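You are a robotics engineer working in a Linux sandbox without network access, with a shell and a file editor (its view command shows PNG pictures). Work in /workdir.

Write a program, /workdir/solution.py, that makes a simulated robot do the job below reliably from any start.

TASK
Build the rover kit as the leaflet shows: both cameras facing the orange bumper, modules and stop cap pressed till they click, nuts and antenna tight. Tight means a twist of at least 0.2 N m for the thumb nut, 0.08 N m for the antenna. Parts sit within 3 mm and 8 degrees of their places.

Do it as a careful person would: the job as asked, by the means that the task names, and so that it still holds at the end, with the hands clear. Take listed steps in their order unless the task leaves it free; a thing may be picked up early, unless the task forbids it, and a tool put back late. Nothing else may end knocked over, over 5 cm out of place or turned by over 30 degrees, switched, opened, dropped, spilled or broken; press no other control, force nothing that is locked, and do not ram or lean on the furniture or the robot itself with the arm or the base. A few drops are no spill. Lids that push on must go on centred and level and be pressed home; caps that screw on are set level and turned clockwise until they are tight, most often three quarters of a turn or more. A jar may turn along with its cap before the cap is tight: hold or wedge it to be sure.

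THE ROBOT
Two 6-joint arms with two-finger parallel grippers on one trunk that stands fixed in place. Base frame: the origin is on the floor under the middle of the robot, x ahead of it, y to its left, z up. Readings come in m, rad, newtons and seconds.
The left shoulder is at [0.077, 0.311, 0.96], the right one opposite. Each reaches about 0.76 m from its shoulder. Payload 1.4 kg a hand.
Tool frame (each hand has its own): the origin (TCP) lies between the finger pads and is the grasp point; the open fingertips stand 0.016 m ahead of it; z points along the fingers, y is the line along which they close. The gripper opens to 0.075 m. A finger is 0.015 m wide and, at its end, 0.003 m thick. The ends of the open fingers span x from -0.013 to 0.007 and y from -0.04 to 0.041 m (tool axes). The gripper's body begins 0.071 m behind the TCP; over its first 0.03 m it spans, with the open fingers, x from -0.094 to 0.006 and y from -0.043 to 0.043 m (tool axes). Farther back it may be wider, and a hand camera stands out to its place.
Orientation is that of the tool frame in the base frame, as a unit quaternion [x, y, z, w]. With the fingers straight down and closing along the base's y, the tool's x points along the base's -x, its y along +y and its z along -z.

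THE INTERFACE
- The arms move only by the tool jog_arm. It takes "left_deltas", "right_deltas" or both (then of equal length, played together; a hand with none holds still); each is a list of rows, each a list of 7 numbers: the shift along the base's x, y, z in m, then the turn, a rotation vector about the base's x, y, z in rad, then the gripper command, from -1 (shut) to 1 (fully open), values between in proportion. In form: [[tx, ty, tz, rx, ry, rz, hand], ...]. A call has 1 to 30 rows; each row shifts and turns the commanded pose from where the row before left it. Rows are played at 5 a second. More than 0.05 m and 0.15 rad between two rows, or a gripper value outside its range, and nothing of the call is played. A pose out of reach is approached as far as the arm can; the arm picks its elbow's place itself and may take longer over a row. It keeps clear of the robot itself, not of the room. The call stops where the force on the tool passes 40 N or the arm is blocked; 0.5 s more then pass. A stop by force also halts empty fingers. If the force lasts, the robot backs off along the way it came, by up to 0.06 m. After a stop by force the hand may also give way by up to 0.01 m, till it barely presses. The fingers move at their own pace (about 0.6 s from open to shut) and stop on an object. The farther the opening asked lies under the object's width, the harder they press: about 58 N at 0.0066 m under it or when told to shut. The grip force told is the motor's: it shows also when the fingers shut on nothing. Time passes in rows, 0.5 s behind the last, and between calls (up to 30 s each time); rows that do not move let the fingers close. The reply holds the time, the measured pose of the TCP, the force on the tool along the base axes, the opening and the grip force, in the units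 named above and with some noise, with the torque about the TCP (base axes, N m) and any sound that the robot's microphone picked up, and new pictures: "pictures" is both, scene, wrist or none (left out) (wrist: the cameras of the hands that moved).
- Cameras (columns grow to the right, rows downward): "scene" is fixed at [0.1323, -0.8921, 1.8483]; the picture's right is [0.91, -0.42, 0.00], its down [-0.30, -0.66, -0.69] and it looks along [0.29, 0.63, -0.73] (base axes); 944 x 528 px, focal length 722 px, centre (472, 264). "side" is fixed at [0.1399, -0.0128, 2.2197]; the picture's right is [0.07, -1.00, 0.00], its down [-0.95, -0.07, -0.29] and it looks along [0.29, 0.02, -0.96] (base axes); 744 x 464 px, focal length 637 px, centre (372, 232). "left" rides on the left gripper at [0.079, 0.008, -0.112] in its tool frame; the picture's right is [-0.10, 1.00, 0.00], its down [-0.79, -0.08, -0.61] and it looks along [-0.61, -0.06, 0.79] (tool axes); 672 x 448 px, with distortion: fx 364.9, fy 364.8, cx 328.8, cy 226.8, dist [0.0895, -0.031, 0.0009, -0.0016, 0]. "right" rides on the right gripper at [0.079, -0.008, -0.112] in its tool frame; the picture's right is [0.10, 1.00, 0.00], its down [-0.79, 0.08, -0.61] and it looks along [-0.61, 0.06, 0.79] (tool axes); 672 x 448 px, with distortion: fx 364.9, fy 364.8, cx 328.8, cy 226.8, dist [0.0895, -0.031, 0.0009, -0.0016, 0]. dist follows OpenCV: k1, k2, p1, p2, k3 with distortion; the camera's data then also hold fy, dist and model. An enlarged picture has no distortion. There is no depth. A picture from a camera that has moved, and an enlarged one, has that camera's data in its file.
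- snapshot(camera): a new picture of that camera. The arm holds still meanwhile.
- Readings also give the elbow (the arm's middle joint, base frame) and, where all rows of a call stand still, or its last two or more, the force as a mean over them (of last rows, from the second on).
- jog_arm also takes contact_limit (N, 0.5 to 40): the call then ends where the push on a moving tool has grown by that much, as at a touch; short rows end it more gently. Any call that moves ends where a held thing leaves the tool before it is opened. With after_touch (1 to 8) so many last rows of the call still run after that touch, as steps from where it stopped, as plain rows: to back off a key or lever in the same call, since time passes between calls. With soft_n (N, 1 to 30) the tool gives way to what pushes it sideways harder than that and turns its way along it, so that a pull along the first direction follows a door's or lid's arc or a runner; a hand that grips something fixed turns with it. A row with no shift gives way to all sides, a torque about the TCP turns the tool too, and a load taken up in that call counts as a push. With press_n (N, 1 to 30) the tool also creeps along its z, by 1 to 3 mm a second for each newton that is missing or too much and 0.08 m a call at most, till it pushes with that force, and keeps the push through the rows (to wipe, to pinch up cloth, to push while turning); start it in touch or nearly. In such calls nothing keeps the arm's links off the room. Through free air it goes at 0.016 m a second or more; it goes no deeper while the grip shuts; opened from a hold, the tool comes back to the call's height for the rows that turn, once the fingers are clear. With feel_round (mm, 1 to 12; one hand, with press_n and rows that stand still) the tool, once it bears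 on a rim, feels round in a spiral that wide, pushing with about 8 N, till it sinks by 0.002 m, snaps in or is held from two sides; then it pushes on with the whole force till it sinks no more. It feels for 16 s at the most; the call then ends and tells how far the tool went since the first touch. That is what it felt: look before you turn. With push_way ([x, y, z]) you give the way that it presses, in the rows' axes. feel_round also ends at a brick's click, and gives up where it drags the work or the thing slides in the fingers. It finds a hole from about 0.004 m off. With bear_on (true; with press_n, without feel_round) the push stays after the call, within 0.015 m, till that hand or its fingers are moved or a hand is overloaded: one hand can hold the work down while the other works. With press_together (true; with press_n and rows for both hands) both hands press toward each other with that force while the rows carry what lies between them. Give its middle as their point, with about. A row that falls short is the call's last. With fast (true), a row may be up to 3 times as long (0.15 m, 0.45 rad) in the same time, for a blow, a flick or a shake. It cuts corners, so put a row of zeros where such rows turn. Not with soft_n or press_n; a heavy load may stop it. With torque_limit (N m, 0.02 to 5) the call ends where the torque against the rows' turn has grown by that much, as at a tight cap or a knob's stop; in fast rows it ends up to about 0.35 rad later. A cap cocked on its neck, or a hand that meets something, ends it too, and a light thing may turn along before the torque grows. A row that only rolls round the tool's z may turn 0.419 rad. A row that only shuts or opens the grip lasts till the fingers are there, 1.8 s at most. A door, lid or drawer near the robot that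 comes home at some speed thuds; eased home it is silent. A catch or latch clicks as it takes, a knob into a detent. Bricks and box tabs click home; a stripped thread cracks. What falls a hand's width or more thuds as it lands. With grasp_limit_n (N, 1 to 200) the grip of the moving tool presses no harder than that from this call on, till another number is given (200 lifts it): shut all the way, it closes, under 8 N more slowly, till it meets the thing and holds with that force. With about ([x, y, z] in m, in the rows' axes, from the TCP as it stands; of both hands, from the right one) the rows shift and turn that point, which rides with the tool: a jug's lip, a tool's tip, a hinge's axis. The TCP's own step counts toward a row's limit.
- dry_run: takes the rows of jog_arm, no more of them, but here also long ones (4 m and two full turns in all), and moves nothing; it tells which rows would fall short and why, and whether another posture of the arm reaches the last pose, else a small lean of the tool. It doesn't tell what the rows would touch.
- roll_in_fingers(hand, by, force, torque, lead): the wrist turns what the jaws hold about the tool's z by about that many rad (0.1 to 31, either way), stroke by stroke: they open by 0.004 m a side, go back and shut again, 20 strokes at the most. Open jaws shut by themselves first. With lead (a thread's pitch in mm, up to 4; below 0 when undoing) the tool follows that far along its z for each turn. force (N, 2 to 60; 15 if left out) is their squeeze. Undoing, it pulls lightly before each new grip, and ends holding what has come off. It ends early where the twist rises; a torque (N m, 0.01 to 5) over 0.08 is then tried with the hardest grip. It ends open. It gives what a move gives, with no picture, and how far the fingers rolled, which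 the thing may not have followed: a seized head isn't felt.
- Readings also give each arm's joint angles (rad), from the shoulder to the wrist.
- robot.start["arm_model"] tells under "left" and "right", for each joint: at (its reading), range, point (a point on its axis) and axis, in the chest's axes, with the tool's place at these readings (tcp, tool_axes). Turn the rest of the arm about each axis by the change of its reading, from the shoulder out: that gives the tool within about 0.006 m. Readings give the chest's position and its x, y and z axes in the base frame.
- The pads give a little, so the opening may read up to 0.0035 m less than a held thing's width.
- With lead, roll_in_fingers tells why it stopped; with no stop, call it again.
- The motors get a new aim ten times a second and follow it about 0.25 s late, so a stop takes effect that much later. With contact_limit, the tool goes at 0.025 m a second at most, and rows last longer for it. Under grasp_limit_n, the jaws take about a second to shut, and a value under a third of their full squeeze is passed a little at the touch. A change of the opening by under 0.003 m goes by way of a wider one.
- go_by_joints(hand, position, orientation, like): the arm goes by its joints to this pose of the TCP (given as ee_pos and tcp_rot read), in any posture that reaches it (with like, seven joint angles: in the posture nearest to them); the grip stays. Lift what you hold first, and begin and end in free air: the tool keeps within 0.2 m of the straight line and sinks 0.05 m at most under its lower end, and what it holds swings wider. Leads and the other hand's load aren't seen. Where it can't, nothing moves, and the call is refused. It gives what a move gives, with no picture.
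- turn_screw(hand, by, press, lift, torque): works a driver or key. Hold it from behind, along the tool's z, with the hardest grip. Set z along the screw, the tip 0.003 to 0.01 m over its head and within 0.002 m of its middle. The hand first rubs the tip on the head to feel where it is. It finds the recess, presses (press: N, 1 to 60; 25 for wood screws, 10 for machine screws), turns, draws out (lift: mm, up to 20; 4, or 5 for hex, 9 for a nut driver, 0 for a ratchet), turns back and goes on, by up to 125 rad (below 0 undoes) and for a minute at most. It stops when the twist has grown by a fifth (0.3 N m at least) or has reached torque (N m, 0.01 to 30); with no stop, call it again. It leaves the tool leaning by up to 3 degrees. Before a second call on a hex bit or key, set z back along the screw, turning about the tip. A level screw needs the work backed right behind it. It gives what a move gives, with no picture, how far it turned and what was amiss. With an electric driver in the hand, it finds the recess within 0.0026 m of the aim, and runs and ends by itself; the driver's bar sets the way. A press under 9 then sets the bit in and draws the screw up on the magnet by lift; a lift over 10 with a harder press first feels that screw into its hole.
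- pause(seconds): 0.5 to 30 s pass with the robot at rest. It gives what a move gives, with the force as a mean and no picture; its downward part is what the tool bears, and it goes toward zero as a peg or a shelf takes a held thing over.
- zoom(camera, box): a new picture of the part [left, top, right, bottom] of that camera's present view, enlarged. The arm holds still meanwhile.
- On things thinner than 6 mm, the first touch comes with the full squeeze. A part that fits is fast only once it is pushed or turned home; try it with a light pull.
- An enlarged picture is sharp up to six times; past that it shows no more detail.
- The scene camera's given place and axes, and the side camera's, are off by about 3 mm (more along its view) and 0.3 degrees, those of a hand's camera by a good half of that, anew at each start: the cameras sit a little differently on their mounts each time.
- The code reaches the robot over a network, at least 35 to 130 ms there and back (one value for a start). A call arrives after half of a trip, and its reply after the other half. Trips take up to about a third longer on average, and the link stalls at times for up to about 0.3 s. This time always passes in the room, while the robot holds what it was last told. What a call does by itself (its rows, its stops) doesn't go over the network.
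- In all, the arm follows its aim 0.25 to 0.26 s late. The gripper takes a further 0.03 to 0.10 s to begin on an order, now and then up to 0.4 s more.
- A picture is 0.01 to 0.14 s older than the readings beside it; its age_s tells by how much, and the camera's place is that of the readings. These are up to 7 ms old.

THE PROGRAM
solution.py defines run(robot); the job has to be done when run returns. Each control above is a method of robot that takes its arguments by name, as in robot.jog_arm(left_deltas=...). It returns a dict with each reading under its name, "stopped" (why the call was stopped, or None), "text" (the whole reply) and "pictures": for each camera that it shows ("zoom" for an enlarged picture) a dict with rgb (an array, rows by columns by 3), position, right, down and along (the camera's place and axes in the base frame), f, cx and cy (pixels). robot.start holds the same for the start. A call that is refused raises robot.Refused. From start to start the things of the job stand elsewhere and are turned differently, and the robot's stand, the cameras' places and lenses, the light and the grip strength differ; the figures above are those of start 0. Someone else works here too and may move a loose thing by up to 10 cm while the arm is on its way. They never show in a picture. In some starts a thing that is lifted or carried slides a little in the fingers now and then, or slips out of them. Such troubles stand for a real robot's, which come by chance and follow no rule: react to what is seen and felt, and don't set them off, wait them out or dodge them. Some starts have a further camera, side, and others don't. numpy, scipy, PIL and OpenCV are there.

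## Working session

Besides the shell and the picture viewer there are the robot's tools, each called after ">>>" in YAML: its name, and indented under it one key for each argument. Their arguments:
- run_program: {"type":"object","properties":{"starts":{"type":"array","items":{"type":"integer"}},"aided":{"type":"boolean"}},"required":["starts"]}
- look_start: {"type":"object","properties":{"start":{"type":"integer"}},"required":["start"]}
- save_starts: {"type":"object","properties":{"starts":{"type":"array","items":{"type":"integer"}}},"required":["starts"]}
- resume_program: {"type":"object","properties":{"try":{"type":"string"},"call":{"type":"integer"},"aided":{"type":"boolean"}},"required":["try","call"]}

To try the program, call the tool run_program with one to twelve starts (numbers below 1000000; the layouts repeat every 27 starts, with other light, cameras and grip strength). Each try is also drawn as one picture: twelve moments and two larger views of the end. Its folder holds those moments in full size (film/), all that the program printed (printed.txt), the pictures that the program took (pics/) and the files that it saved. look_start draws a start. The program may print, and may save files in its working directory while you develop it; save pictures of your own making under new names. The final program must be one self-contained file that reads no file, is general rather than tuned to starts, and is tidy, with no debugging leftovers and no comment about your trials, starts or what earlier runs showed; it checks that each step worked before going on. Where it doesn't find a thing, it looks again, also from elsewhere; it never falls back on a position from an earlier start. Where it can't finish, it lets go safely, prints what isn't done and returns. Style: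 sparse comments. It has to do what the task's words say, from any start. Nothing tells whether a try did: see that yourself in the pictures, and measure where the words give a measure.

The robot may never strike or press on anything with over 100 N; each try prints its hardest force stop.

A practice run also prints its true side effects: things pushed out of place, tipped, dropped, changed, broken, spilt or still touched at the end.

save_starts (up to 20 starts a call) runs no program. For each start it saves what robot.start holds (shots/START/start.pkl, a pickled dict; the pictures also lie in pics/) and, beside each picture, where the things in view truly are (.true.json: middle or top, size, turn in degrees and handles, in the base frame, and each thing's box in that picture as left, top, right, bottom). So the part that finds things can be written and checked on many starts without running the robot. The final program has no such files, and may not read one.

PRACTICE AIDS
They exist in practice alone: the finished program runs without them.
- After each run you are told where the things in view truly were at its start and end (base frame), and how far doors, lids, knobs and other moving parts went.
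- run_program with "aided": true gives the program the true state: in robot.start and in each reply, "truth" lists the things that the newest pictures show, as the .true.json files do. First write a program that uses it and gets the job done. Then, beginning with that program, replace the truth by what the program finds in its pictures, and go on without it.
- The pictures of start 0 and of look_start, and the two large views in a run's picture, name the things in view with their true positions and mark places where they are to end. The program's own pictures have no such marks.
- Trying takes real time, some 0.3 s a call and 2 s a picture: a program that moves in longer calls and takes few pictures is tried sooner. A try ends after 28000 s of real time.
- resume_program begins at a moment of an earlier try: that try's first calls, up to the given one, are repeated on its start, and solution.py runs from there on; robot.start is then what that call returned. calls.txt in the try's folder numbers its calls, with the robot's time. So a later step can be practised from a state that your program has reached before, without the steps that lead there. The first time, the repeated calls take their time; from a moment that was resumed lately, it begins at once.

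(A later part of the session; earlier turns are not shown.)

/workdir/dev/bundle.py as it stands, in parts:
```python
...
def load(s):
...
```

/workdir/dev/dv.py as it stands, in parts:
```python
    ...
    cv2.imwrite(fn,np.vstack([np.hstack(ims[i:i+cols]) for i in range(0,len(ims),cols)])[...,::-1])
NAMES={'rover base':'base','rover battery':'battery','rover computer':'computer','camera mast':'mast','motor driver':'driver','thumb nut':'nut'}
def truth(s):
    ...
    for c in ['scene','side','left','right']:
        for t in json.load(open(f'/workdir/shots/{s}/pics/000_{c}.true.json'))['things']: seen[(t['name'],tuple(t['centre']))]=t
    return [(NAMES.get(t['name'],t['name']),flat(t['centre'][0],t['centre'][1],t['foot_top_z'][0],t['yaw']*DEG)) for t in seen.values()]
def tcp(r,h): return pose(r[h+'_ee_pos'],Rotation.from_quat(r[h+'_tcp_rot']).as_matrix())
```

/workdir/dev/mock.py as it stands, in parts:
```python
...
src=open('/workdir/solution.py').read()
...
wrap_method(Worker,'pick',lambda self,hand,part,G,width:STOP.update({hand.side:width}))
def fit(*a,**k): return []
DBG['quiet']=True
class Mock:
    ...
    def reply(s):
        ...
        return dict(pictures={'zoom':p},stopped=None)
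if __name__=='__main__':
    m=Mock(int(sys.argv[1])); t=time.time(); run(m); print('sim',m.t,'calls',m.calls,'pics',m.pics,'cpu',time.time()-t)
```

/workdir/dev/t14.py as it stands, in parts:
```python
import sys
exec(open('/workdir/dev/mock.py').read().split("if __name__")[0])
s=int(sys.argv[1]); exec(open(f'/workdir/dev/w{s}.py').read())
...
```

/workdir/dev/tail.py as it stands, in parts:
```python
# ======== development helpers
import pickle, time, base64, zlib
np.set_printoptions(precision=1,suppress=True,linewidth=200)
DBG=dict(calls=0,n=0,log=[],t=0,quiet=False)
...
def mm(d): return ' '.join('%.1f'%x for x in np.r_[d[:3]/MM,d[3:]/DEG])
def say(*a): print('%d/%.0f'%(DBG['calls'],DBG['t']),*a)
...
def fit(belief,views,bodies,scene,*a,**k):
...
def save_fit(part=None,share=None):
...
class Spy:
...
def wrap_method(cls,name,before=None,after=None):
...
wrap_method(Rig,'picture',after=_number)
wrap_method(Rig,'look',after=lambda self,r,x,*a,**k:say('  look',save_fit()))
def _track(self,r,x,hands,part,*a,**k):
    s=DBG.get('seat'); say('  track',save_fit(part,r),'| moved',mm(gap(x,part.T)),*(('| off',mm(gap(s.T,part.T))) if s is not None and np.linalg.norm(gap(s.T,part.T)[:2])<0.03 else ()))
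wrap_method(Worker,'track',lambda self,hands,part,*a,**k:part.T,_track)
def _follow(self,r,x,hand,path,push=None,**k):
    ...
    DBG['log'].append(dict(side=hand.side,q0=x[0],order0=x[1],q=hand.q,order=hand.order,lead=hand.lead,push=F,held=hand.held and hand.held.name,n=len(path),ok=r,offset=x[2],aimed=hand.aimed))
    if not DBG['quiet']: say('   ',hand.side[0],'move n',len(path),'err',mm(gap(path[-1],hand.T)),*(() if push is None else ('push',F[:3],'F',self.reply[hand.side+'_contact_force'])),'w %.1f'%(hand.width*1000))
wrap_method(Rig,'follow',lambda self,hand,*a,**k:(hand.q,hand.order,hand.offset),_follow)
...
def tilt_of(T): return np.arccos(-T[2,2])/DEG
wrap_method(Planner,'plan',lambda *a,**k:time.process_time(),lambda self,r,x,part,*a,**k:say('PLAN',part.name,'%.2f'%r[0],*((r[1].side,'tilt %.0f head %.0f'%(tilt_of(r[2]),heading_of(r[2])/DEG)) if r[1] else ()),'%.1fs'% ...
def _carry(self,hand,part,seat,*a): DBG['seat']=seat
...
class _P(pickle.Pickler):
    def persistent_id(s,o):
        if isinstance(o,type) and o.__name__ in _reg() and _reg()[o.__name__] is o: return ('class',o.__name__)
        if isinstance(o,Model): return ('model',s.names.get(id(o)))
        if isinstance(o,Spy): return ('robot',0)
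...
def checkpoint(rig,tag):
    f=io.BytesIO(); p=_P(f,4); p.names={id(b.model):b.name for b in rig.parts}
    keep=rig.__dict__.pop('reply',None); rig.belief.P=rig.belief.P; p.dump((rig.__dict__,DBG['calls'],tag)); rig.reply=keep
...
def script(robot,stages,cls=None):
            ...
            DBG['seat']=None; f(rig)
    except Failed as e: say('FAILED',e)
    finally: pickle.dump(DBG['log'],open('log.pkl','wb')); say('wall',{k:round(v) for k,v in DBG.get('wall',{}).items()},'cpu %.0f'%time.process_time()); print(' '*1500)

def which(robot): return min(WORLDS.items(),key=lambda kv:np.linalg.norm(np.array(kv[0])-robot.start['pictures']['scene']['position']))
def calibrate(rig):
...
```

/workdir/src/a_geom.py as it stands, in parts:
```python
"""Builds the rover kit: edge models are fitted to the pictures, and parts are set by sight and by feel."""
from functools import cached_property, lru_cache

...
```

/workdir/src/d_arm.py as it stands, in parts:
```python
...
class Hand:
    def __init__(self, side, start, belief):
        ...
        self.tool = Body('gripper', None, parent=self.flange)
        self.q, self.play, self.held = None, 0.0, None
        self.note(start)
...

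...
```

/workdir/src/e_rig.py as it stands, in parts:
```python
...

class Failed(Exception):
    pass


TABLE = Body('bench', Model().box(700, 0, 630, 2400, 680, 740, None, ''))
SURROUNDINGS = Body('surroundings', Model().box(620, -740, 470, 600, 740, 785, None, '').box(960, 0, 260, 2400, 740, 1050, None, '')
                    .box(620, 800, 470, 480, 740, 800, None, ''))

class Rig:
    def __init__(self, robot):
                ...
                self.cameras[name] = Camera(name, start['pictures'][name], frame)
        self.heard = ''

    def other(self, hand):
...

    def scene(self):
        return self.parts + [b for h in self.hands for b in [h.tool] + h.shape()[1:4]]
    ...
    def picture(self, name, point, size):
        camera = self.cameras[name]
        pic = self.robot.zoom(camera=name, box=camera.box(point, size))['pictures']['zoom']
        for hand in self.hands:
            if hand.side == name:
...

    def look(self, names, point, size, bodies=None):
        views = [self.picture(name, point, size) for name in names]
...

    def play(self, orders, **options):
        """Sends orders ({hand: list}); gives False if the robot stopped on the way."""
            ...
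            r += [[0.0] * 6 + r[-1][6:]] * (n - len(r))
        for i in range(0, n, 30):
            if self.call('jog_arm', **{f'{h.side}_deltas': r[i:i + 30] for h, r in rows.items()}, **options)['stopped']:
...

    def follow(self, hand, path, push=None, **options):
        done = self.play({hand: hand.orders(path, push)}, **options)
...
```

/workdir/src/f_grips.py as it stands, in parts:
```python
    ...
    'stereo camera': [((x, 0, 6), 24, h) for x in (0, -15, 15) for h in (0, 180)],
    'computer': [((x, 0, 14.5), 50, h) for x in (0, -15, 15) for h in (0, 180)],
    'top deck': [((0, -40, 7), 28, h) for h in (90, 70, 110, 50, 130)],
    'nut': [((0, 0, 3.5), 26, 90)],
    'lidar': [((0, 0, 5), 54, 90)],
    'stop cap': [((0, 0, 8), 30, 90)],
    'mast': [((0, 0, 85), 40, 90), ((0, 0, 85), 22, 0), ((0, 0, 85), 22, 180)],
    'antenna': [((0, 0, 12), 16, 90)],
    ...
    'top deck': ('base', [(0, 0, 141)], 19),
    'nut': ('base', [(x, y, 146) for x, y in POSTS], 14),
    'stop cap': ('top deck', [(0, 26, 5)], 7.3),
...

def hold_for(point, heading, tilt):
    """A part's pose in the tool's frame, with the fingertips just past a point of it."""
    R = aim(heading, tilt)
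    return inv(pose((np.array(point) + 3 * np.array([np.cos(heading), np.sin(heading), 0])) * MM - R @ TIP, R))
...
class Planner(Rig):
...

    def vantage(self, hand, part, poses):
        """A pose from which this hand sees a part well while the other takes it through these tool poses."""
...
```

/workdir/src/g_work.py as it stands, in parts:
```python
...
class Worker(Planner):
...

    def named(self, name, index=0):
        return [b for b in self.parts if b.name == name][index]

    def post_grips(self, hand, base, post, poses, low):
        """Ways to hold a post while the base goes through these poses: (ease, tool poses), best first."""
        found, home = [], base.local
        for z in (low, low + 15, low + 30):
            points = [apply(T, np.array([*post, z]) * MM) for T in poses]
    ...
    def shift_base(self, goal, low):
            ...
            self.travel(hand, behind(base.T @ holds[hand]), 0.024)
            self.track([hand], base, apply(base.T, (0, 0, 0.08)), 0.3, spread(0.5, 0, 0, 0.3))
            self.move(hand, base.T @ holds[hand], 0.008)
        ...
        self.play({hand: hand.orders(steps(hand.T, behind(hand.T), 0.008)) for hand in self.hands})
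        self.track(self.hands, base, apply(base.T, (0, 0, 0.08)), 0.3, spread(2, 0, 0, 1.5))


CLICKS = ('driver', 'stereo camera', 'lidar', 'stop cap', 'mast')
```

View /tmp/m.png

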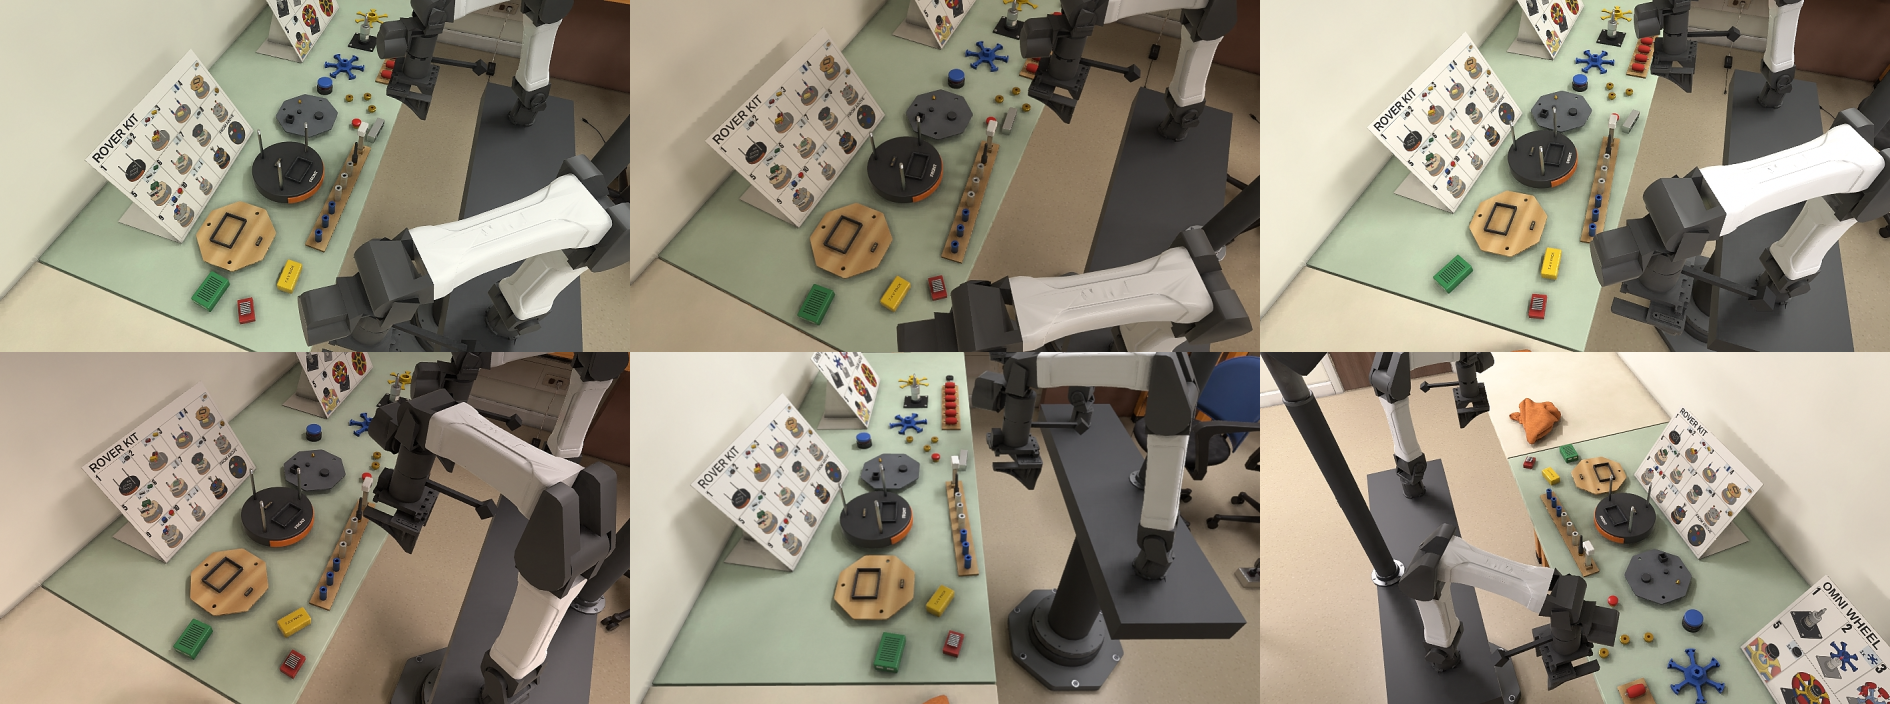

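```bash
cd /workdir; cp -r src dev/src_012; python3 - <<'E'
p='src/e_rig.py'; s=open(p).read()
s=s.replace('''class Failed(Exception):
    pass
''','''class Failed(Exception):
    pass


class Lost(Failed):
    """The part is not where it was thought to be."""
''')
s=s.replace("        self.heard = ''\n","        self.clicked = False\n")
s=s.replace('''    def scene(self):''','''    def named(self, name, index=0):
        return [b for b in self.parts if b.name == name][index]

    def holder(self, part):
        return next((h for h in self.hands if h.held is part), None)

    def scene(self):''')
s=s.replace('''        pic = self.robot.zoom(camera=name, box=camera.box(point, size))['pictures']['zoom']
''','''        pic = self.listen(self.robot.zoom(camera=name, box=camera.box(point, size)))['pictures']['zoom']
''')
old=s[s.index('    def look('):s.index('    def play(')]
new='''    def listen(self, reply):
        for line in reply['text'].splitlines():
            for sound in re.findall('snap|click|pop', line) if line.startswith('heard') else []:
                self.clicked = sound != 'pop'
        return reply

    def call(self, name, **arguments):
        self.reply = self.listen(getattr(self.robot, name)(**arguments))
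        for hand in self.hands:
            hand.note(self.reply)
        return self.reply

'''
s=s.replace(old,new)
old=s[s.index('        for i in range(0, n, 30):'):s.index('    def follow(')]
new='''        done = all(not self.call('jog_arm', **{f'{h.side}_deltas': r[i:i + 30] for h, r in rows.items()}, **options)['stopped']
                   for i in range(0, n, 30))
        if not done:
            for hand in rows:
                hand.stopped()
            if any(hand.held for hand in rows):
                self.call('pause', seconds=0.6)
        for hand in self.hands:
            if hand.held and hand.grip == 0 and hand.width < min(0.4 * hand.span, 0.004):
                part, hand.held = hand.held, None
                self.belief.attach(part, None)
                raise Lost(f'the {part.name} slipped out')
        return done

'''
s=s.replace(old,new)
open(p,'w').write(s)
p='src/a_geom.py'; s=open(p).read()
s=s.replace("from functools import","import re\nfrom functools import",1)
open(p,'w').write(s)
p='src/d_arm.py'; s=open(p).read()
s=s.replace("self.q, self.play, self.held = None, 0.0, None","self.q, self.play, self.held, self.span = None, 0.0, None, 0.0")
open(p,'w').write(s)

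p='src/f_grips.py'; s=open(p).read()
s=s.replace("'lidar': [((0, 0, 5), 54, 90)],","'lidar': [((0, 0, z), 54, 90) for z in (5, 11)],")
s=s.replace("'mast': [((0, 0, 85), 40, 90), ((0, 0, 85), 22, 0), ((0, 0, 85), 22, 180)],","'mast': [((0, 0, 48), 14, h) for h in (90, 0, 180)] + [((0, 0, 85), w, h) for w, h in ((40, 90), (22, 0), (22, 180))],")
s=s.replace("[(x, y, 146) for x, y in POSTS], 14),","[(x, y, 145.5) for x, y in POSTS], 14.5),")
s=s.replace('''

def hold_for(''','''CLICKS = ('driver', 'stereo camera', 'lidar', 'stop cap', 'mast')
# the squeeze (N) with which it is run down, and the twist (N m) that makes it tight
THREADS = {'nut': (20, 0.35), 'antenna': (18, 0.14)}


def hold_for(''')
s=s.replace('''    def vantage(''','''    def ease_from(self, part, T, goal, rise):
        home = part.local
        part.put(T)
        ease = self.plan(part, goal, rise)[0]
        part.local = home
        return ease

    def touch(self, hand, paths, part, others=()):
        """The easiest way to set the fingertips on a point that rides on a part through these poses."""
        best = 0.0, None
        for point, poses in paths:
            for tilt in np.radians([44, 52, 36, 58, 28, 64]):
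                for swing in np.radians([0, -15, 15, -30, 30]):
                    R = aim(self.bearing(hand, point) + swing, tilt)
                    path = [T @ inv(poses[0]) @ pose(point - R @ TIP, R) for T in poses]
                    ease = min(1.0, clearance(hand.shape(path[0], 0.03), others, 0.03) / 0.03)
                    for T in path[::-max(1, len(path) // 3)] + path[:1]:
                        for z in (0.004, 0.03):
                            ease = min(ease, self.ease(hand, shifted(T, z * UP), hand.poke, part, best[0])) if ease > best[0] else ease
                    if ease > best[0] + 0.03:
                        best = ease, path
        return best

    def arc(self, hand, part, T):
        """Tool poses of the widest clockwise stroke round an upright part at T."""
        point, width = GRIPS[part.name][0][:2]
        best = []
        for least in (0.55, 0.3):
            for tilt in np.radians([44, 50, 56, 62]):
                run = []
                for heading in self.bearing(hand, T[:3, 3]) + np.radians(np.arange(80, -81, -4)):
                    G = pose(T[:3, 3]) @ inv(hold_for(point, heading, tilt))
                    run = run + [G] if self.ease(hand, G, opening(width * MM), part, least) > least else []
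                    best = max(best, run, key=len)
            if len(best) > 12:
                break
        return best[::2]

    def vantage(''')
s=s.replace("hand.poke","width").replace("def touch(self, hand, paths, part, others=()):","def touch(self, hand, paths, part, width, others=()):")
open(p,'w').write(s)
E
git mv 2>/dev/null; mv src/g_work.py /tmp/g_work_old.py
cat > src/g_find.py <<'E'


# ---------------------------------------------------------------- finding and following the parts

RACK = (('short spacer', -160), ('short spacer', -115), ('short spacer', -70), ('long spacer', -25), ('long spacer', 20),
        ('long spacer', 65), ('antenna', 110), ('mast', 161.5))
LOOSE = ('base', 'plywood deck', 'top deck', 'rack', 'computer', 'battery', 'driver', 'stereo camera', 'lidar', 'stop cap',
         'nut', 'nut', 'nut')
SEEN = 0.6
UNKNOWN = Body('unknown', Model().box(620, 0, 440, 1100, 740, 905, None, ''))


class Finder(Planner):
    def track(self, cameras, part, point, size, sigma, axes=None):
        """Looks at a part that may have shifted by sigma, or by more; gives the share of its outline found."""
        views = [self.picture(name, point, size) for name in cameras]
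        start, best = self.belief.save(), (-1, None)
        for wider in (1, 3, 8):
            self.belief.restore(start)
            self.belief.loosen(part, wider * sigma, axes=axes)
            share = support(fit(self.belief, views, self.parts, self.scene()), part)[0]
            if share > best[0] + 0.06:
                best = share, self.belief.save()
            if best[0] > 0.68:
                break
        self.belief.restore(best[1] if best[0] > 0.45 else start)
        return best[0]

    def size_of(self, part):
        return float(np.clip(2 * part.model.radius + 0.03, 0.09, 0.3))

    def sight(self, hands, part, side, up=0, lean=0):
        """Measures where a part lies."""
        sigma = spread(side, up, lean, 0 if part.name in ROUND else side)
        return self.track([h.side for h in hands], part, apply(part.T, part.model.middle), self.size_of(part), sigma)

    def watch(self, hands, part, slide=0.5):
        """Measures how a held part lies in the fingers."""
        sigma = slide * np.array([MM, 0.3 * MM, MM, 0.5 * DEG, 2 * DEG, 0.5 * DEG])
        point = apply(part.T, part.model.middle * (1, 1, 0.5))
        return self.track([h.side for h in hands], part, point, self.size_of(part), sigma, self.holder(part).T)

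    def stand_aside(self, ignore=()):
        for hand in self.hands:
            T = pose(hand.origin[:3, 3] + (0.13, 0.2 * hand.sign, 0.02), aim(hand.sign, 5 * DEG))
            if np.linalg.norm(gap(hand.T, T)[:3]) > 0.02:
                self.travel(hand, T)

    def overlook(self, hand, point, swing, distance=0.34):
        for elevation in np.radians([55, 45, 35]):
            for far in (distance, distance + 0.08):
                V = self.viewpoint(hand, point, far, self.bearing(hand, point) - hand.sign * swing * DEG, elevation)
                if hand.joints(V)[1] > 0.15 and self.room(hand, V) > 0.018:
                    self.make_way(hand, V)
                    self.travel(hand, V)
                    return True
        return False

    def make_way(self, hand, *poses):
        if min(self.apart(hand, T) for T in poses) < 0.04:
            self.travel(self.other(hand), self.rest(self.other(hand)))

    def confirm(self, part, camera, views, near, reach):
        """Tries the places in the views that look like the part; keeps the one where its outline fits best."""
        group = [b for b in self.parts if part in b.chain()]
        others = [b for b in self.parts if b not in group and b.name != 'bars']
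        start, best = self.belief.save(), (0, None)
        for score, T in candidates(views, part.name, 8):
            point = apply(T, part.model.middle)
            if near is not None and np.linalg.norm((point - near)[:2]) > reach:
                continue
            if any(b.model.distance(apply(inv(b.T), point[None]), 0.01) < 0.003 for b in others):
                continue
            close = [self.picture(camera, point, 2 * part.model.radius + 0.05)]
            turns = [0] if part.name in ROUND else [0, 22, -22, 45, -45, 90, -90, 180] if LOOKS[part.name][5] is None else [0, 180]
            for a in turns if part.name in ('stereo camera', 'base', 'plywood deck', 'top deck') else [0]:
                self.belief.restore(start)
                part.parent, part.local = None, T @ flat(0, 0, 0, a * DEG)
                self.belief.loosen(part, spread(6, 0.1, 0.05, 0 if part.name in ROUND else 2 if part.name == 'rack' else 8), keep=0)
                edges = fit(self.belief, close, group, self.scene())
                share, count = support(edges)
                marks = np.concatenate([e.support() for e in edges]).mean() if edges else 0
                if count > 25 and min(share, marks + 0.1) > best[0] + 0.02:
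                    best = min(share, marks + 0.1), self.belief.save()
                if best[0] > 0.72:
                    break
            self.belief.restore(start)
            if best[0] > 0.68:
                break
        if best[0] > SEEN:
            self.belief.restore(best[1])
        return best[0] > SEEN

    def tiles(self):
        return [self.picture('scene', np.array([0.6, y, BENCH]), 0.6) for y in (-0.33, 0.36, 0.02)]

    def find(self, part, near=None, reach=0.16):
        """Looks for a part, first with the scene camera, then from the hands."""
        if near is not None and self.confirm(part, 'scene', [self.picture('scene', near, 0.45)], near, reach):
            return
        spots = [near] * 3 if near is not None else []
        spots += [np.array([0.58, y, BENCH]) for y in (-0.3, 0.35, -0.1, 0.15)]
        for i, spot in enumerate(spots):
            hand = self.left if spot[1] > 0 else self.right
            if self.overlook(hand, spot, (0, 35, -25)[i % 3]):
                views = [self.picture(hand.side, spot, 1.0)]
                if self.confirm(part, hand.side, views, near if spot is near else None, reach):
                    return
        self.stand_aside()
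        if not self.confirm(part, 'scene', self.tiles(), None, 0):
            raise Failed(f'the {part.name} is not to be seen')

    def add(self, name, local=None, parent=None):
        part = Body(name, self.models[name], local, parent)
        self.parts.append(part)
        self.belief.loosen(part, spread(0.7, 0.1, 0.1, 0 if name in ROUND else 1))
        return part

    def calibrate(self, hand):
        """Fits what the hand's camera sees to the known parts, which tells how the arm's readings are off."""
        base = apply(self.named('base').T, 0.05 * UP)
        good = 0
        for point, swing in [(np.array([0.56, 0.28 * hand.sign, BENCH]), 0), (base, 40), (base, 10), (base, 25)]:
            if good < 2 and self.overlook(hand, point, swing):
                views, start = [self.picture(hand.side, point, 1.0)], self.belief.save()
                for tries in (1200, 6000):
                    if support(fit(self.belief, views, self.parts, self.scene(), tries))[0] > SEEN:
                        good += 1
                        break
                    self.belief.restore(start)
        if not good:
            raise Failed('the parts are not to be made out from the hand')

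    def survey(self):
        self.models, self.parts = kit_models(), [UNKNOWN]
        self.stand_aside()
        self.parts, views, missing = [], self.tiles(), []
        for name in LOOSE:
            part = self.add(name, flat(2, 0, 0))
            for small, x in RACK if name == 'rack' else []:
                self.add(small, flat(x * MM, 0, 8 * MM), part)
            if not self.confirm(part, 'scene', views, None, 0):
                missing.append(part)
        self.parts += [UNKNOWN] * any(b.name in ('base', 'rack') for b in missing)
        for hand in self.hands:
            self.calibrate(hand)
        for part in missing:
            self.find(part)
        self.parts = [b for b in self.parts if b is not UNKNOWN]
        for name in ('plywood deck', 'top deck'):
            self.add('bars', shifted(self.named(name).T, -0.016 * UP))
E
cat > src/h_work.py <<'E'


# ---------------------------------------------------------------- picking up and setting on

def down(force):
    return np.array([0, 0, -force, 0, 0, 0])


class Worker(Finder):
    def pick(self, hand, part, G, width):
        hold = inv(G) @ part.T

        def goal(z):
            return shifted(part.T @ inv(hold), z * UP)

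        self.make_way(hand, goal(0.02))
        self.travel(hand, goal(0.03), opening(width))
        if self.sight([hand], part, 2.0) < SEEN:
            raise Lost(f'the {part.name} is not where it was')
        self.move(hand, goal(0.015), 0.008)
        self.settle(hand, goal(0.015), 1.5 * MM, 2)
        self.move(hand, goal(0), 0.006)
        self.settle(hand, goal(0), 1.5 * MM, 2)
        self.grip(hand, 0)
        if not max(-0.005, -0.7 * width) < hand.width - width < 0.003:
            self.grip(hand, opening(width))
            self.move(hand, goal(0.035), 0.01)
            raise Lost(f'the fingers missed the {part.name}')
        self.belief.attach(part, hand.tool)
        hand.held, hand.span = part, hand.width
        self.belief.loosen(part, np.array([0.7 * MM, MM, 0.7 * MM, DEG, DEG, DEG]), axes=hand.T)
        self.move(hand, shifted(hand.T, 0.028 * UP), 0.008)

    def relax(self, hand):
        self.follow(hand, [hand.T] * 2, down(0))

    def release(self, hand, host):
        self.belief.attach(hand.held, host)
        hand.held = None
        self.follow(hand, [hand.T] * 2, down(0.4))
        self.grip(hand, min(OPEN, hand.width + (0.009 if hand.width > 0.005 else 0.005)))

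    def rise(self, hand, height=0.025):
        self.move(hand, shifted(hand.T, height * UP), 0.008)

    def jostle(self):
        self.belief.loosen(self.named('base'), spread(0.4, 0, 0, 0.25))

    def off(self, part, seat):
        """How far a part's foot lies from a seat, in base axes."""
        return gap(seat.T, part.T)

    def over(self, part, seat, height):
        return shifted(seat.T, height * UP) @ inv(part.local)

    def astray(self, part, seat):
        d = self.off(part, seat)
        return np.linalg.norm(d[:2]) + abs(d[5]) * part.model.radius * 0.6 * (part.name not in ROUND) + 0.015 * np.linalg.norm(d[3:5])

    def carry(self, hand, part, seat, entry):
        """Takes the held part to just over its seat, with the other hand looking on."""
        G = self.stance(hand, part, part.local, seat.T, entry + 0.008, hand.width + 3 * MM, -9)[1]
        if part.name in ROUND:
            seat.put(pose(seat.T[:3, 3], turn(UP * wrap(yaw_of(G @ part.local) - yaw_of(seat.T))) @ seat.T[:3, :3]))
        poses = [shifted(G, z * UP) for z in (0, entry / 2, entry + 0.02, entry)]
        other = self.other(hand)
        V = self.vantage(other, part, poses)
        if np.abs(gap(other.T, V)).max() > 0.005:
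            self.travel(other, V)
        self.travel(hand, poses[2])

    def align(self, hand, part, seat, height):
        """Brings the held part over its seat by sight, coming down to this height."""
        for look in range(4):
            before = self.off(part, seat)
            self.watch(self.hands, part, 0.2 if look else 1.0)
            if look and np.linalg.norm((self.off(part, seat) - before)[:2]) < 1.5 * MM:
                break
            self.move(hand, self.over(part, seat, height + 0.003), 0.005)
        for _ in range(2):
            if self.astray(part, seat) < MM:
                break
            self.move(hand, self.over(part, seat, height), 0.005)

    def wiggle(self, hand, goal, radius, force):
        """Comes down to a pose, pushes lightly and circles there."""
        way = steps(hand.T, goal, 0.002) + [goal]
        circle = [s * np.array([np.cos(a), np.sin(a), 0]) for s, a in zip(np.linspace(0.5, 1.1, 10), np.arange(10))] + [np.zeros(3)]
        pushes = [down(0)] * len(way) + [np.r_[0.2 * radius * c, 0, 0, 0] + down(force * min(1, (i + 1) / 4)) for i, c in enumerate(circle)]
        self.follow(hand, way + [shifted(goal, radius * MM * c) for c in circle], np.array(pushes))
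        self.jostle()

    def enter(self, hand, part, seat, entry):
        """Gets the held part started on its seat."""
        for attempt in range(3):
            self.align(hand, part, seat, entry + 0.003)
            for radius in (1.3, 2.0, 3.0):
                self.wiggle(hand, self.over(part, seat, entry - MM), radius, 1.0 + radius / 3)
                if radius > 1.5 or self.off(part, seat)[2] > entry - 0.0045:
                    self.watch(self.hands, part, 0.5)
                if self.off(part, seat)[2] < entry - 0.003:
                    return
            self.relax(hand)
            self.move(hand, self.over(part, seat, entry + 0.012), 0.005)
        raise Failed(f'the {part.name} does not go on')

    def press(self, hand, part, seat):
        """Pushes the held part home, harder if it should click and has not."""
        goal = self.over(part, seat, 0)
        path = steps(hand.T, goal, 0.008)
        self.follow(hand, path + [goal] * 2, np.array([down(0)] * len(path) + [down(1), down(2)]))
        for force in (3.5, 6):
            if part.name in CLICKS and not self.clicked and (force < 4 or part.name != 'stereo camera'):
                self.follow(hand, [goal] * 3, down(force))
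        self.jostle()

    def set_down(self, hand, part, spot):
        self.carry(hand, part, spot, 0.003)
        self.watch(self.hands, part, 1.0)
        self.move(hand, self.over(part, spot, 0.004), 0.006)
        self.follow(hand, [self.over(part, spot, 0)] * 3, np.array([down(0), down(0.5), down(1)]))
        self.release(hand, spot.parent)
        self.rise(hand)
        self.belief.loosen(part, spread(1, 2, 2, 0))
        self.belief.know(part, flat(*part.local[:2, 3], spot.local[2, 3], yaw_of(part.local)), spread(50, 0.1, 0.1, 50))

    def spots(self, part):
        """Free places where a part could be set down, the nearest first."""
        deck, spots = self.named('top deck'), []
        if deck.parent and part.model.radius < 0.025:
            spots += [Frame(flat(x * MM, y * MM, 5 * MM), deck) for x, y in ((-38, -12), (-42, -55), (36, -5), (0, -72))]
        turns = [0] if part.name in ROUND else [0, 35, -35]
        bench = [flat(x, y, BENCH, yaw_of(part.T) + a * DEG) for x in np.arange(0.45, 0.63, 0.04) for y in np.arange(-0.4, 0.45, 0.05) for a in turns]
        spots += [Frame(T) for T in sorted(bench, key=lambda T: np.linalg.norm(gap(part.T, T) * (1, 1, 0, 0, 0, 0.08)))]
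        others = [b for b in self.parts if b is not part]
        return [s for s in spots if clearance([Body('', part.model, shifted(s.T, 0.012 * UP))], others, 0.01) > 0.008]

    def relay(self, part, goal, rise):
        """Sets a part down where a hand can take it on to its goal."""
        if self.plan(part, part.T, 0.02)[0] < 0.25:
            return False
        for spot in self.spots(part)[:80]:
            if self.ease_from(part, spot.T, goal, rise) > 0.45:
                ease, hand, G, width = self.plan(part, spot.T, 0.02)
                if ease > 0.35:
                    self.pick(hand, part, G, width)
                    self.set_down(hand, part, spot)
                    return True
        return False

    def drag(self, part, goal, rise):
        """Slides a flat part over the bench under two fingertips, to where it can be picked up."""
        hand = self.left if part.T[1, 3] > 0 else self.right
        top = part.model.corners[:, 2].max() * UP
        width = 1.2 * part.model.corners[:, 1].max() + 0.012
        others = [b for b in self.parts if b is not part]
        for spot in [s for s in self.spots(part) if s.parent is None][:80]:
            poses = [part.T] + steps(part.T, spot.T, 0.012, 0.08)
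            if clearance([Body('', part.model, T) for T in poses[3:]], others, 0.01) > 0.006 and self.ease_from(part, spot.T, goal, rise) > 0.55:
                ease, path = self.touch(hand, [(apply(part.T, top), poses)], part, width)
                if ease > 0.3:
                    break
        else:
            return False
        hold = inv(part.T) @ path[0]
        self.make_way(hand, *path[::4])
        self.travel(hand, shifted(path[0], 0.025 * UP), width)
        if self.sight([hand], part, 2.0) < SEEN:
            raise Lost(f'the {part.name} is not where it was')
        path = [T @ hold for T in [part.T] + steps(part.T, spot.T, 0.012, 0.08)]
        self.move(hand, shifted(path[0], 0.003 * UP), 0.008)
        self.follow(hand, [path[0]] * 3, np.array([down(1), down(3), down(4)]))
        hold = inv(hand.T) @ part.T
        self.follow(hand, path, np.r_[2.5 * unit(path[-1][:3, 3] - path[0][:3, 3]), 0, 0, 0] + down(4))
        self.relax(hand)
        T = hand.T @ hold
        part.local = flat(*T[:2, 3], BENCH, yaw_of(T))
        self.rise(hand, 0.04)
        self.sight([hand], part, 5.0)
        return True

    def fetch(self, part, goal, rise):
        """Picks a part up with the hand that can take it to its goal; gives that hand."""
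        for _ in range(3):
            ease, hand, G, width = self.plan(part, goal, rise)
            if ease > 0.28 or not (part.name in SLIDERS and self.drag(part, goal, rise) or self.relay(part, goal, rise)):
                break
        if hand is None:
            raise Failed(f'the {part.name} is out of reach')
        self.pick(hand, part, G, width)
        return hand

    def lean_on(self, hand, G, force):
        self.travel(hand, shifted(G, 0.022 * UP), 0.008)
        self.move(hand, shifted(G, 0.003 * UP), 0.008)
        self.follow(hand, [G] * 4, np.outer((0, 0.3, 0.7, 1), down(force)))

    def tap(self, part):
        """Presses on a part with the fingertips till it clicks; the other hand keeps a loose deck from tipping."""
        top = apply(part.T, part.model.corners[:, 2].max() * UP)
        _, hand, (G,) = max(((*self.touch(h, [(top, [part.T])], part, 0.008), h) for h in self.hands), key=lambda t: t[0])[::2] + (0,)

    def screw(self, part, seat):
        """Runs a nut or the antenna down stroke by stroke, with a grip that slips, and then tightens it."""
        squeeze, torque = THREADS[part.name]
        hand, arc = max(((h, self.arc(h, part, seat.T)) for h in self.hands), key=lambda a: len(a[1]) + 3 * (self.near(a[0], part)))
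        if len(arc) < 4:
            raise Failed(f'there is no room to turn the {part.name}')
        arc = [inv(seat.T) @ G for G in arc]
        wide = opening(GRIPS[part.name][0][1] * MM)

        def stroke():
            return [shifted(seat.T @ G, max(0, self.off(part, seat)[2]) * UP) for G in arc]

        self.make_way(hand, *stroke()[::2])
        if not self.near(hand, part):
            self.travel(hand, shifted(stroke()[len(arc) // 2], 0.025 * UP), wide)
            self.sight([hand], part, 0.5, 0.5)
            self.move(hand, stroke()[len(arc) // 2], 0.008)
        stalled = False
        for count in range(70):
            poses = stroke()
            at = int(np.argmin([np.linalg.norm(gap(hand.T, G)[3:]) for G in poses]))
            self.play({hand: [wide] + hand.orders(steps(hand.T, poses[at], 0.006)[:-1] + poses[at::-1])})
            hand.learn()
            if count % 2 == 0 or stalled:
                self.jostle()
                self.sight([hand], part, 0.2, 0.6, 0.3)
            poses, height = stroke(), self.off(part, seat)[2]
            self.settle(hand, poses[0], 2 * MM, 3)
            if stalled or height < 0.2 * MM:
                self.grip(hand, 0, 2.5 * squeeze)
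                slow = [G for A, B in zip(poses, poses[1:8]) for G in steps(A, B, 0.01, 0.036)]
                if not self.follow(hand, slow, down(0), torque_limit=torque) and 'torque' in self.reply['stopped'] and height < 1.2 * MM:
                    break
                stalled = False
            else:
                orders = hand.orders(poses[1:], down(0.6 * (height > 0.004)))
                stalled = not self.play({hand: [0.0] + orders}, grasp_limit_n=squeeze, torque_limit=0.5 * torque)
        else:
            raise Failed(f'the {part.name} does not get tight')
        self.grip(hand, wide)
        self.rise(hand)

    def near(self, hand, part):
        return np.linalg.norm(hand.T[:3, 3] - part.T[:3, 3]) < 0.04

    def seat(self, name, index):
        host, places, entry = SEATS[name]
        return Frame(pose(np.array(places[index]) * MM), self.named(host)), entry * MM

    def mount(self, part, seat, entry):
        hand = self.holder(part) or self.fetch(part, seat.T, entry + 0.008)
        self.carry(hand, part, seat, entry)
        self.clicked = False
        self.enter(hand, part, seat, entry)
        if part.name not in THREADS:
            self.press(hand, part, seat)
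        self.release(hand, seat.parent)
        if part.name not in THREADS:
            self.rise(hand)
        self.sight(self.hands, part, 1, 1.5, 1)

    def fasten(self, part, seat):
        if part.name in THREADS:
            self.screw(part, seat)
        elif part.name in CLICKS and not self.clicked:
            self.tap(part)
E
python3 - <<'E'
p='/workdir/src/h_work.py'; s=open(p).read()
old=s[s.index("        _, hand, (G,) = max("):s.index("    def screw(")]
new='''        hand = max(self.hands, key=lambda h: self.touch(h, [(top, [part.T])], part, 0.008)[0] + 0.3 * (np.linalg.norm(h.T[:3, 3] - top) < 0.08))
        path = self.touch(hand, [(top, [part.T])], part, 0.008)[1]
        if path is None:
            raise Failed(f'the top of the {part.name} is out of reach')
        G, other, deck, hold = path[0], self.other(hand), part.parent, None
        self.make_way(hand, G)
        if part.name == 'stereo camera':
            points = [(apply(deck.T, np.array(p) * MM), [deck.T]) for p in ((-40.5, 44, 16.7), (40.5, 44, 16.7), (-58, 45, 4.7), (58, 45, 4.7))]
            hold = self.touch(other, points, deck, 0.008, hand.shape() + hand.shape(G) + hand.shape(shifted(G, 0.03 * UP)))[1]
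            if hold:
                self.lean_on(other, hold[0], 6)
        self.lean_on(hand, G, 2)
        for force in (4, 7):
            if not self.clicked:
                self.follow(hand, [G] * 4, down(force))
        for force in () if hold else (12, 20):
            if not self.clicked:
                self.play({hand: [hand.order] * 10}, press_n=force, push_way=[0, 0, -1])
        for h in [hand, other] if hold else [hand]:
            self.relax(h)
            self.rise(h)
        self.jostle()
        self.sight([hand], part, 0.5, 1, 0.5)

'''
s=s.replace(old,new)
s=s.replace("def down(force):","SLIDERS = ('computer', 'lidar', 'battery', 'driver', 'stereo camera')\n\n\ndef down(force):")
open(p,'w').write(s)
old=open('/tmp/g_work_old.py').read()
shift=old[old.index('    def post_grips('):old.index('\n\nCLICKS =')]
shift=shift.replace("self.track([hand], base,","self.track([hand.side], base,").replace("self.track(self.hands, base,","self.track(('left', 'right'), base,")
open('/workdir/src/i_job.py','w').write('''

# ---------------------------------------------------------------- the job

class Builder(Worker):
'''+shift+'''
    def place_base(self, yaw, low):
        """Brings the base as near to the robot as the rack allows, turned so that the next parts can be reached."""
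        base = self.named('base')
        others = [b for b in self.parts if base not in b.chain()]
        for _ in range(3):
            goals = [flat(x, y, BENCH, yaw * DEG) for x in np.arange(0.56, 0.7, 0.003) for y in (0.04, 0.03, 0.05)]
            goal = next((T for T in goals if clearance([Body('', base.model, T)], others, 0.012) > 0.011), flat(*base.T[:3, 3], yaw * DEG))
            d = gap(base.T, goal)
            if np.linalg.norm(d[:2]) < 0.008 and abs(d[5]) < 5 * DEG:
                break
            self.shift_base(goal, low)

    def install(self, name, index=0):
        """Sets the next part of this kind on its seat and makes it fast."""
        seat, entry = self.seat(name, index)
        base = self.named('base')
        part = next(b for b in self.parts if b.name == name and base not in b.chain())
        for attempt in range(5):
            try:
                d = self.off(part, seat)
                if self.holder(part) or np.linalg.norm(d[:2]) > 0.003 or d[2] > entry - 0.002:
                    self.mount(part, seat, entry)
                self.fasten(part, seat)
                d = self.off(part, seat)
                if np.linalg.norm(d[:3]) < 0.003 and lean_of(part.T) < 5 * DEG:
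                    return
            except Lost as trouble:
                print(trouble)
                self.find(part, apply(part.T, part.model.middle) * (1, 1, 0) + BENCH * UP)
            except Failed as trouble:
                print(trouble)
        raise Failed(f'the {name} could not be fitted')

    def steps(self):
        def fit_on(name, index=0):
            return name, lambda: self.install(name, index)

        yield 'look round', self.survey
        yield 'base', lambda: self.place_base(-102, 75)
        yield from (fit_on('driver'), fit_on('battery'))
        yield from (fit_on('short spacer', i) for i in (2, 1, 0))
        yield from (fit_on('plywood deck'), fit_on('stereo camera'))
        yield 'turn of the base', lambda: self.place_base(-52, 110)
        yield fit_on('computer')
        yield from (fit_on('long spacer', i) for i in (2, 1, 0))
        yield fit_on('top deck')
        yield from (fit_on('nut', i) for i in (2, 1, 0))
        yield from (fit_on(name) for name in ('stop cap', 'lidar', 'antenna', 'mast'))

    def finish(self):
        for hand in self.hands:
            self.travel(hand, self.rest(hand))
''')
E
cat > dev/e12.py <<'E'
def run(robot):
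    names=[n for n,_ in Builder.steps(None and 0 or type('X',(),{'survey':0})())]
    stages=[('%d %s'%(i,n),(lambda i:lambda rig:list(rig.steps())[i][1]())(i)) for i,n in enumerate(names)]
    script(robot,stages[:STOP_AT]+[('finish',lambda rig:rig.finish()),('end',lambda rig:0)],Builder)
E
python3 - <<'E'
p='/workdir/dev/tail.py'; s=open(p).read()
s=s[:s.index('def which(robot)')]
s=s.replace("wrap_method(Rig,'look',after=lambda self,r,x,*a,**k:say('  look',save_fit()))\n","")
s=s.replace("wrap_method(Worker,'track',lambda self,hands,part,*a,**k:part.T,_track)","""wrap_method(Finder,'track',lambda self,hands,part,*a,**k:(DBG.pop('fits',0),part.T)[1],_track)
def _confirm(self,r,x,part,camera,*a):
    fits=DBG.pop('fits',[]); t=[]
    for ims,views,edges,sup,bodies in fits:
        v=views[0]; sh=support(edges) if False else (sum(a*b for a,b in sup)/max(1,sum(b for a,b in sup)),sum(b for a,b in sup)); t.append((sh[0],v.number,sh[1],ims[0]))
    for n in {x[1] for x in t}: cv2.imwrite('v%04d.jpg'%n,max((x for x in t if x[1]==n),key=lambda x:x[0])[3][...,::-1],[cv2.IMWRITE_JPEG_QUALITY,85])
    say('  confirm',part.name,camera,r,'at %.0f %.0f %.0f yaw %.0f |'%(*(part.T[:3,3]*1000),yaw_of(part.T)/DEG),' '.join('v%d:%.2f/%d'%(x[1],x[0],x[2]) for x in t))
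wrap_method(Finder,'confirm',lambda *a:DBG.pop('fits',0),_confirm)
def _cal(self,r,x,hand):
    for ims,views,edges,sup,bodies in DBG.pop('fits',[]):
        cv2.imwrite('v%04d.jpg'%views[0].number,ims[0][::-1,::-1,::-1]); say('  calibrate',hand.side,'v%d'%views[0].number,' '.join('%s %.2f/%d'%(b.name[:5],*s) for b,s in zip(bodies,sup) if s[1]>25))
    say('  offsets',hand.flange.offsets/DEG)
wrap_method(Finder,'calibrate',lambda *a:DBG.pop('fits',0),_cal)
def _survey(self,r,x):
    for b in self.parts: say('PART',b.name,'%.1f %.1f %.1f %.1f'%(*(b.T[:3,3]*1000),yaw_of(b.T)/DEG))
wrap_method(Finder,'survey',after=_survey)
wrap_method(Planner,'arc',after=lambda self,r,x,hand,part,T:say('ARC',hand.side,len(r),*(('%.0f..%.0f tilt %.0f'%(heading_of(r[0])/DEG,heading_of(r[-1])/DEG,tilt_of(r[0])),) if r else ())))
for _n in ('relay','drag','tap','screw','find','set_down'): wrap_method(Worker,_n,(lambda n:lambda self,*a,**k:say('>',n.upper()))(_n))
wrap_method(Builder,'shift_base',after=lambda self,r,x,goal,low:say('base off',mm(gap(goal,self.named('base').T)),'at',mm(np.r_[goal[:3,3],0,0,0])[:-18]))""")
s=s.replace("lambda self,r,x,part,*a,**k:say('PLAN'","lambda self,r,x,part,*a,**k:sys._getframe(2).f_code.co_name=='fetch' and say('PLAN'").replace("import pickle, time,","import sys, traceback, pickle, time,")
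s=s.replace("s.names.get(id(o)))","s.names.get(id(o)))").replace("p.names={id(b.model):b.name for b in rig.parts}","p.names={id(m):n for n,m in rig.models.items()}")
s=s.replace("    except Failed as e: say('FAILED',e)","    except Failed as e: say('FAILED',e)\n    except Exception: say('CRASH',traceback.format_exc())")
s=s.replace("    if not DBG['quiet']: say('   ',hand.side[0],'move n'","    if not DBG['quiet']: say('   ',hand.side[0],'move n'")
open(p,'w').write(s)
E
echo 'STOP_AT=1' > dev/stop.py; dev/mk.sh stop.py e12.py
cat > dev/t17.py <<'E'
# survey offline, from the start picture enlarged
import sys,pickle,os
exec(open('/workdir/dev/mock.py').read().replace("def fit(*a,**k): return []","").split("if __name__")[0])
import json
def truth(s):
    seen={}
    for c in ['scene','side','left','right']:
        for t in json.load(open(f'/workdir/shots/{s}/pics/000_{c}.true.json'))['things']: seen[(t['name'],tuple(t['centre']))]=t
    return [(NAMES.get(t['name'],t['name']),flat(t['centre'][0],t['centre'][1],t['foot_top_z'][0],t['yaw']*DEG)) for t in seen.values()]
NAMES={'rover base':'base','rover battery':'battery','rover computer':'computer','camera mast':'mast','motor driver':'driver','thumb nut':'nut'}
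class M2(Mock):
    def zoom(s,camera,box):
        r=Mock.zoom(s,camera,box); r['text']=''; src=s.start['pictures'][camera]['rgb']
        r['pictures']['zoom']['rgb']=cv2.resize(src[box[1]:box[3],box[0]:box[2]],src.shape[1::-1],interpolation=cv2.INTER_CUBIC); return r
Finder.calibrate=lambda *a:0; Finder.find=lambda self,p,*a:say('MISSING',p.name)
Finder.survey=Finder.survey.__closure__[[c.cell_contents.__name__ if callable(c.cell_contents) else 0 for c in Finder.survey.__closure__].index('survey')].cell_contents
for s in map(int,sys.argv[1:]):
    print('== start',s); t=time.time(); rig=Builder(Spy(M2(s))); rig.survey(); out=[]
    for n,T in truth(s):
        d=min((gap(T,b.T) for b in rig.parts if b.name==n),key=lambda d:np.linalg.norm(d[:3])); out.append('%s %.0f,%.0f,%.0f'%(n[:5],d[0]/MM,d[1]/MM,0 if n in ROUND else d[5]/DEG))
    print(' | '.join(out),'cpu %.0f'%(time.time()-t))
E
python3 dev/t17.py 3 12 2>&1 | cut -c1-260
```

```text
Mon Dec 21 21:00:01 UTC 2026
== start 3
13/6   confirm base scene True at 630 53 740 yaw -94 | v6:0.60/691 v6:0.36/736 v6:0.47/752 v6:0.31/765 v6:0.34/683 v6:0.37/785 v6:0.28/708 v6:0.24/711 v7:0.29/698 v7:0.22/729 v7:0.34/681 v7:0.20/759 v7:0.20/682 v7:0.22/770 v7:0.23/675 v7:0.17/690 v8:0.21/728 v
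21/6   confirm plywood deck scene False at 2000 0 0 yaw 0 | v14:0.57/446 v14:0.38/438 v14:0.35/476 v14:0.26/446 v14:0.26/447 v14:0.23/443 v14:0.28/465 v14:0.25/431 v15:0.12/487 v15:0.10/478 v15:0.12/464 v15:0.08/465 v15:0.10/472 v15:0.11/485 v15:0.11/469 v15:0
28/6   confirm top deck scene True at 670 -174 756 yaw -87 | v22:0.61/452 v22:0.31/449 v22:0.16/451 v22:0.35/447 v22:0.34/452 v22:0.34/451 v22:0.16/459 v22:0.34/452 v23:0.06/452 v23:0.07/445 v23:0.06/461 v23:0.06/485 v23:0.07/453 v23:0.06/455 v23:0.05/484 v23:
36/6   confirm rack scene True at 476 73 740 yaw -89 | v29:0.62/579 v30:0.44/580 v31:0.44/588 v32:0.36/574 v33:0.38/613 v34:0.27/304 v35:0.20/351 v36:0.34/540
37/6   confirm computer scene True at 635 422 740 yaw -75 | v37:0.66/122
39/6   confirm battery scene False at 2000 0 0 yaw 0 | v38:0.39/95 v39:0.11/123
41/6   confirm driver scene True at 496 414 740 yaw -76 | v40:0.30/107 v41:0.80/69
48/6   confirm stereo camera scene True at 447 -198 740 yaw 95 | v42:0.51/285 v42:0.64/276 v43:0.33/132 v43:0.22/185 v44:0.22/218 v44:0.27/238 v45:0.24/228 v45:0.12/132 v46:0.14/182 v46:0.18/112 v47:0.26/228 v47:0.44/132 v48:0.39/127 v48:0.32/202
49/6   confirm lidar scene True at 745 -349 740 yaw -90 | v49:0.69/172
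57/6   confirm stop cap scene False at 2000 0 0 yaw 0 | v50:0.45/76 v51:0.37/74 v52:0.15/47 v53:0.16/70 v54:0.30/78 v55:0.22/68 v56:0.21/41 v57:0.30/80
65/6   confirm nut scene False at 2000 0 0 yaw 0 | v58:0.40/54 v59:0.42/54 v60:0.29/54 v61:0.36/58 v62:0.30/21 v63:0.19/58 v64:0.26/53 v65:0.19/33
73/6   confirm nut scene False at 2000 0 0 yaw 0 | v66:0.40/54 v67:0.42/54 v68:0.29/54 v69:0.36/58 v70:0.30/21 v71:0.19/58 v72:0.26/53 v73:0.19/33
81/6   confirm nut scene False at 2000 0 0 yaw 0 | v74:0.40/54 v75:0.42/54 v76:0.29/54 v77:0.36/58 v78:0.30/21 v79:0.19/58 v80:0.26/53 v81:0.19/33
81/6 > FIND
90/9   confirm plywood deck right False at 2000 0 0 yaw 0 | v84:0.39/175 v84:0.40/175 v84:0.27/188 v84:0.14/210 v84:0.29/140 v84:0.43/171 v84:0.26/169 v84:0.31/161 v85:0.36/98 v85:0.35/113 v85:0.32/138 v85:0.11/221 v85:0.18/212 v85:0.24/121 v85:0.44/94 v85:0.1
100/13   confirm plywood deck left False at 2000 0 0 yaw 0 | v93:0.14/345 v93:0.12/315 v93:0.26/377 v93:0.16/349 v93:0.24/371 v93:0.12/355 v93:0.17/347 v93:0.18/389 v94:0.12/373 v94:0.12/355 v94:0.22/258 v94:0.25/362 v94:0.19/349 v94:0.18/317 v94:0.16/313 v94:
108/15   confirm plywood deck right False at 2000 0 0 yaw 0 | v103:0.29/267 v103:0.28/269 v103:0.21/250 v103:0.22/294 v103:0.13/294 v103:0.19/324 v103:0.19/292 v103:0.28/230 v104:0.51/247 v104:0.36/241 v104:0.23/240 v104:0.14/270 v104:0.23/234 v104:0.17/271 v1
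113/17   confirm plywood deck left False at 2000 0 0 yaw 0 | v111:0.21/340 v111:0.18/325 v111:0.22/322 v111:0.15/334 v111:0.20/339 v111:0.12/332 v111:0.10/292 v111:0.14/329 v112:0.16/290 v112:0.16/299 v112:0.35/248 v112:0.16/254 v112:0.21/284 v112:0.12/338 v11
124/25   confirm plywood deck scene False at 2000 0 0 yaw 0 | v119:0.58/448 v119:0.49/446 v119:0.36/484 v119:0.27/446 v119:0.28/448 v119:0.18/473 v119:0.27/469 v119:0.26/436 v120:0.10/484 v120:0.09/457 v120:0.10/475 v120:0.09/485 v120:0.07/447 v120:0.09/495 v1
Traceback (most recent call last):
  File "/workdir/dev/t17.py", line 18, in <module>
    print('== start',s); t=time.time(); rig=Builder(Spy(M2(s))); rig.survey(); out=[]
                                                                 ~~~~~~~~~~^^
  File "/workdir/solution.py", line 1424, in survey
    self.find(part)
    ~~~~~~~~~^^^^^^
  File "/workdir/solution.py", line 1875, in g
    r=f(self,*a,**k)
  File "/workdir/solution.py", line 1387, in find
    raise Failed(f'the {part.name} is not to be seen')
Failed: the plywood deck is not to be seen
```

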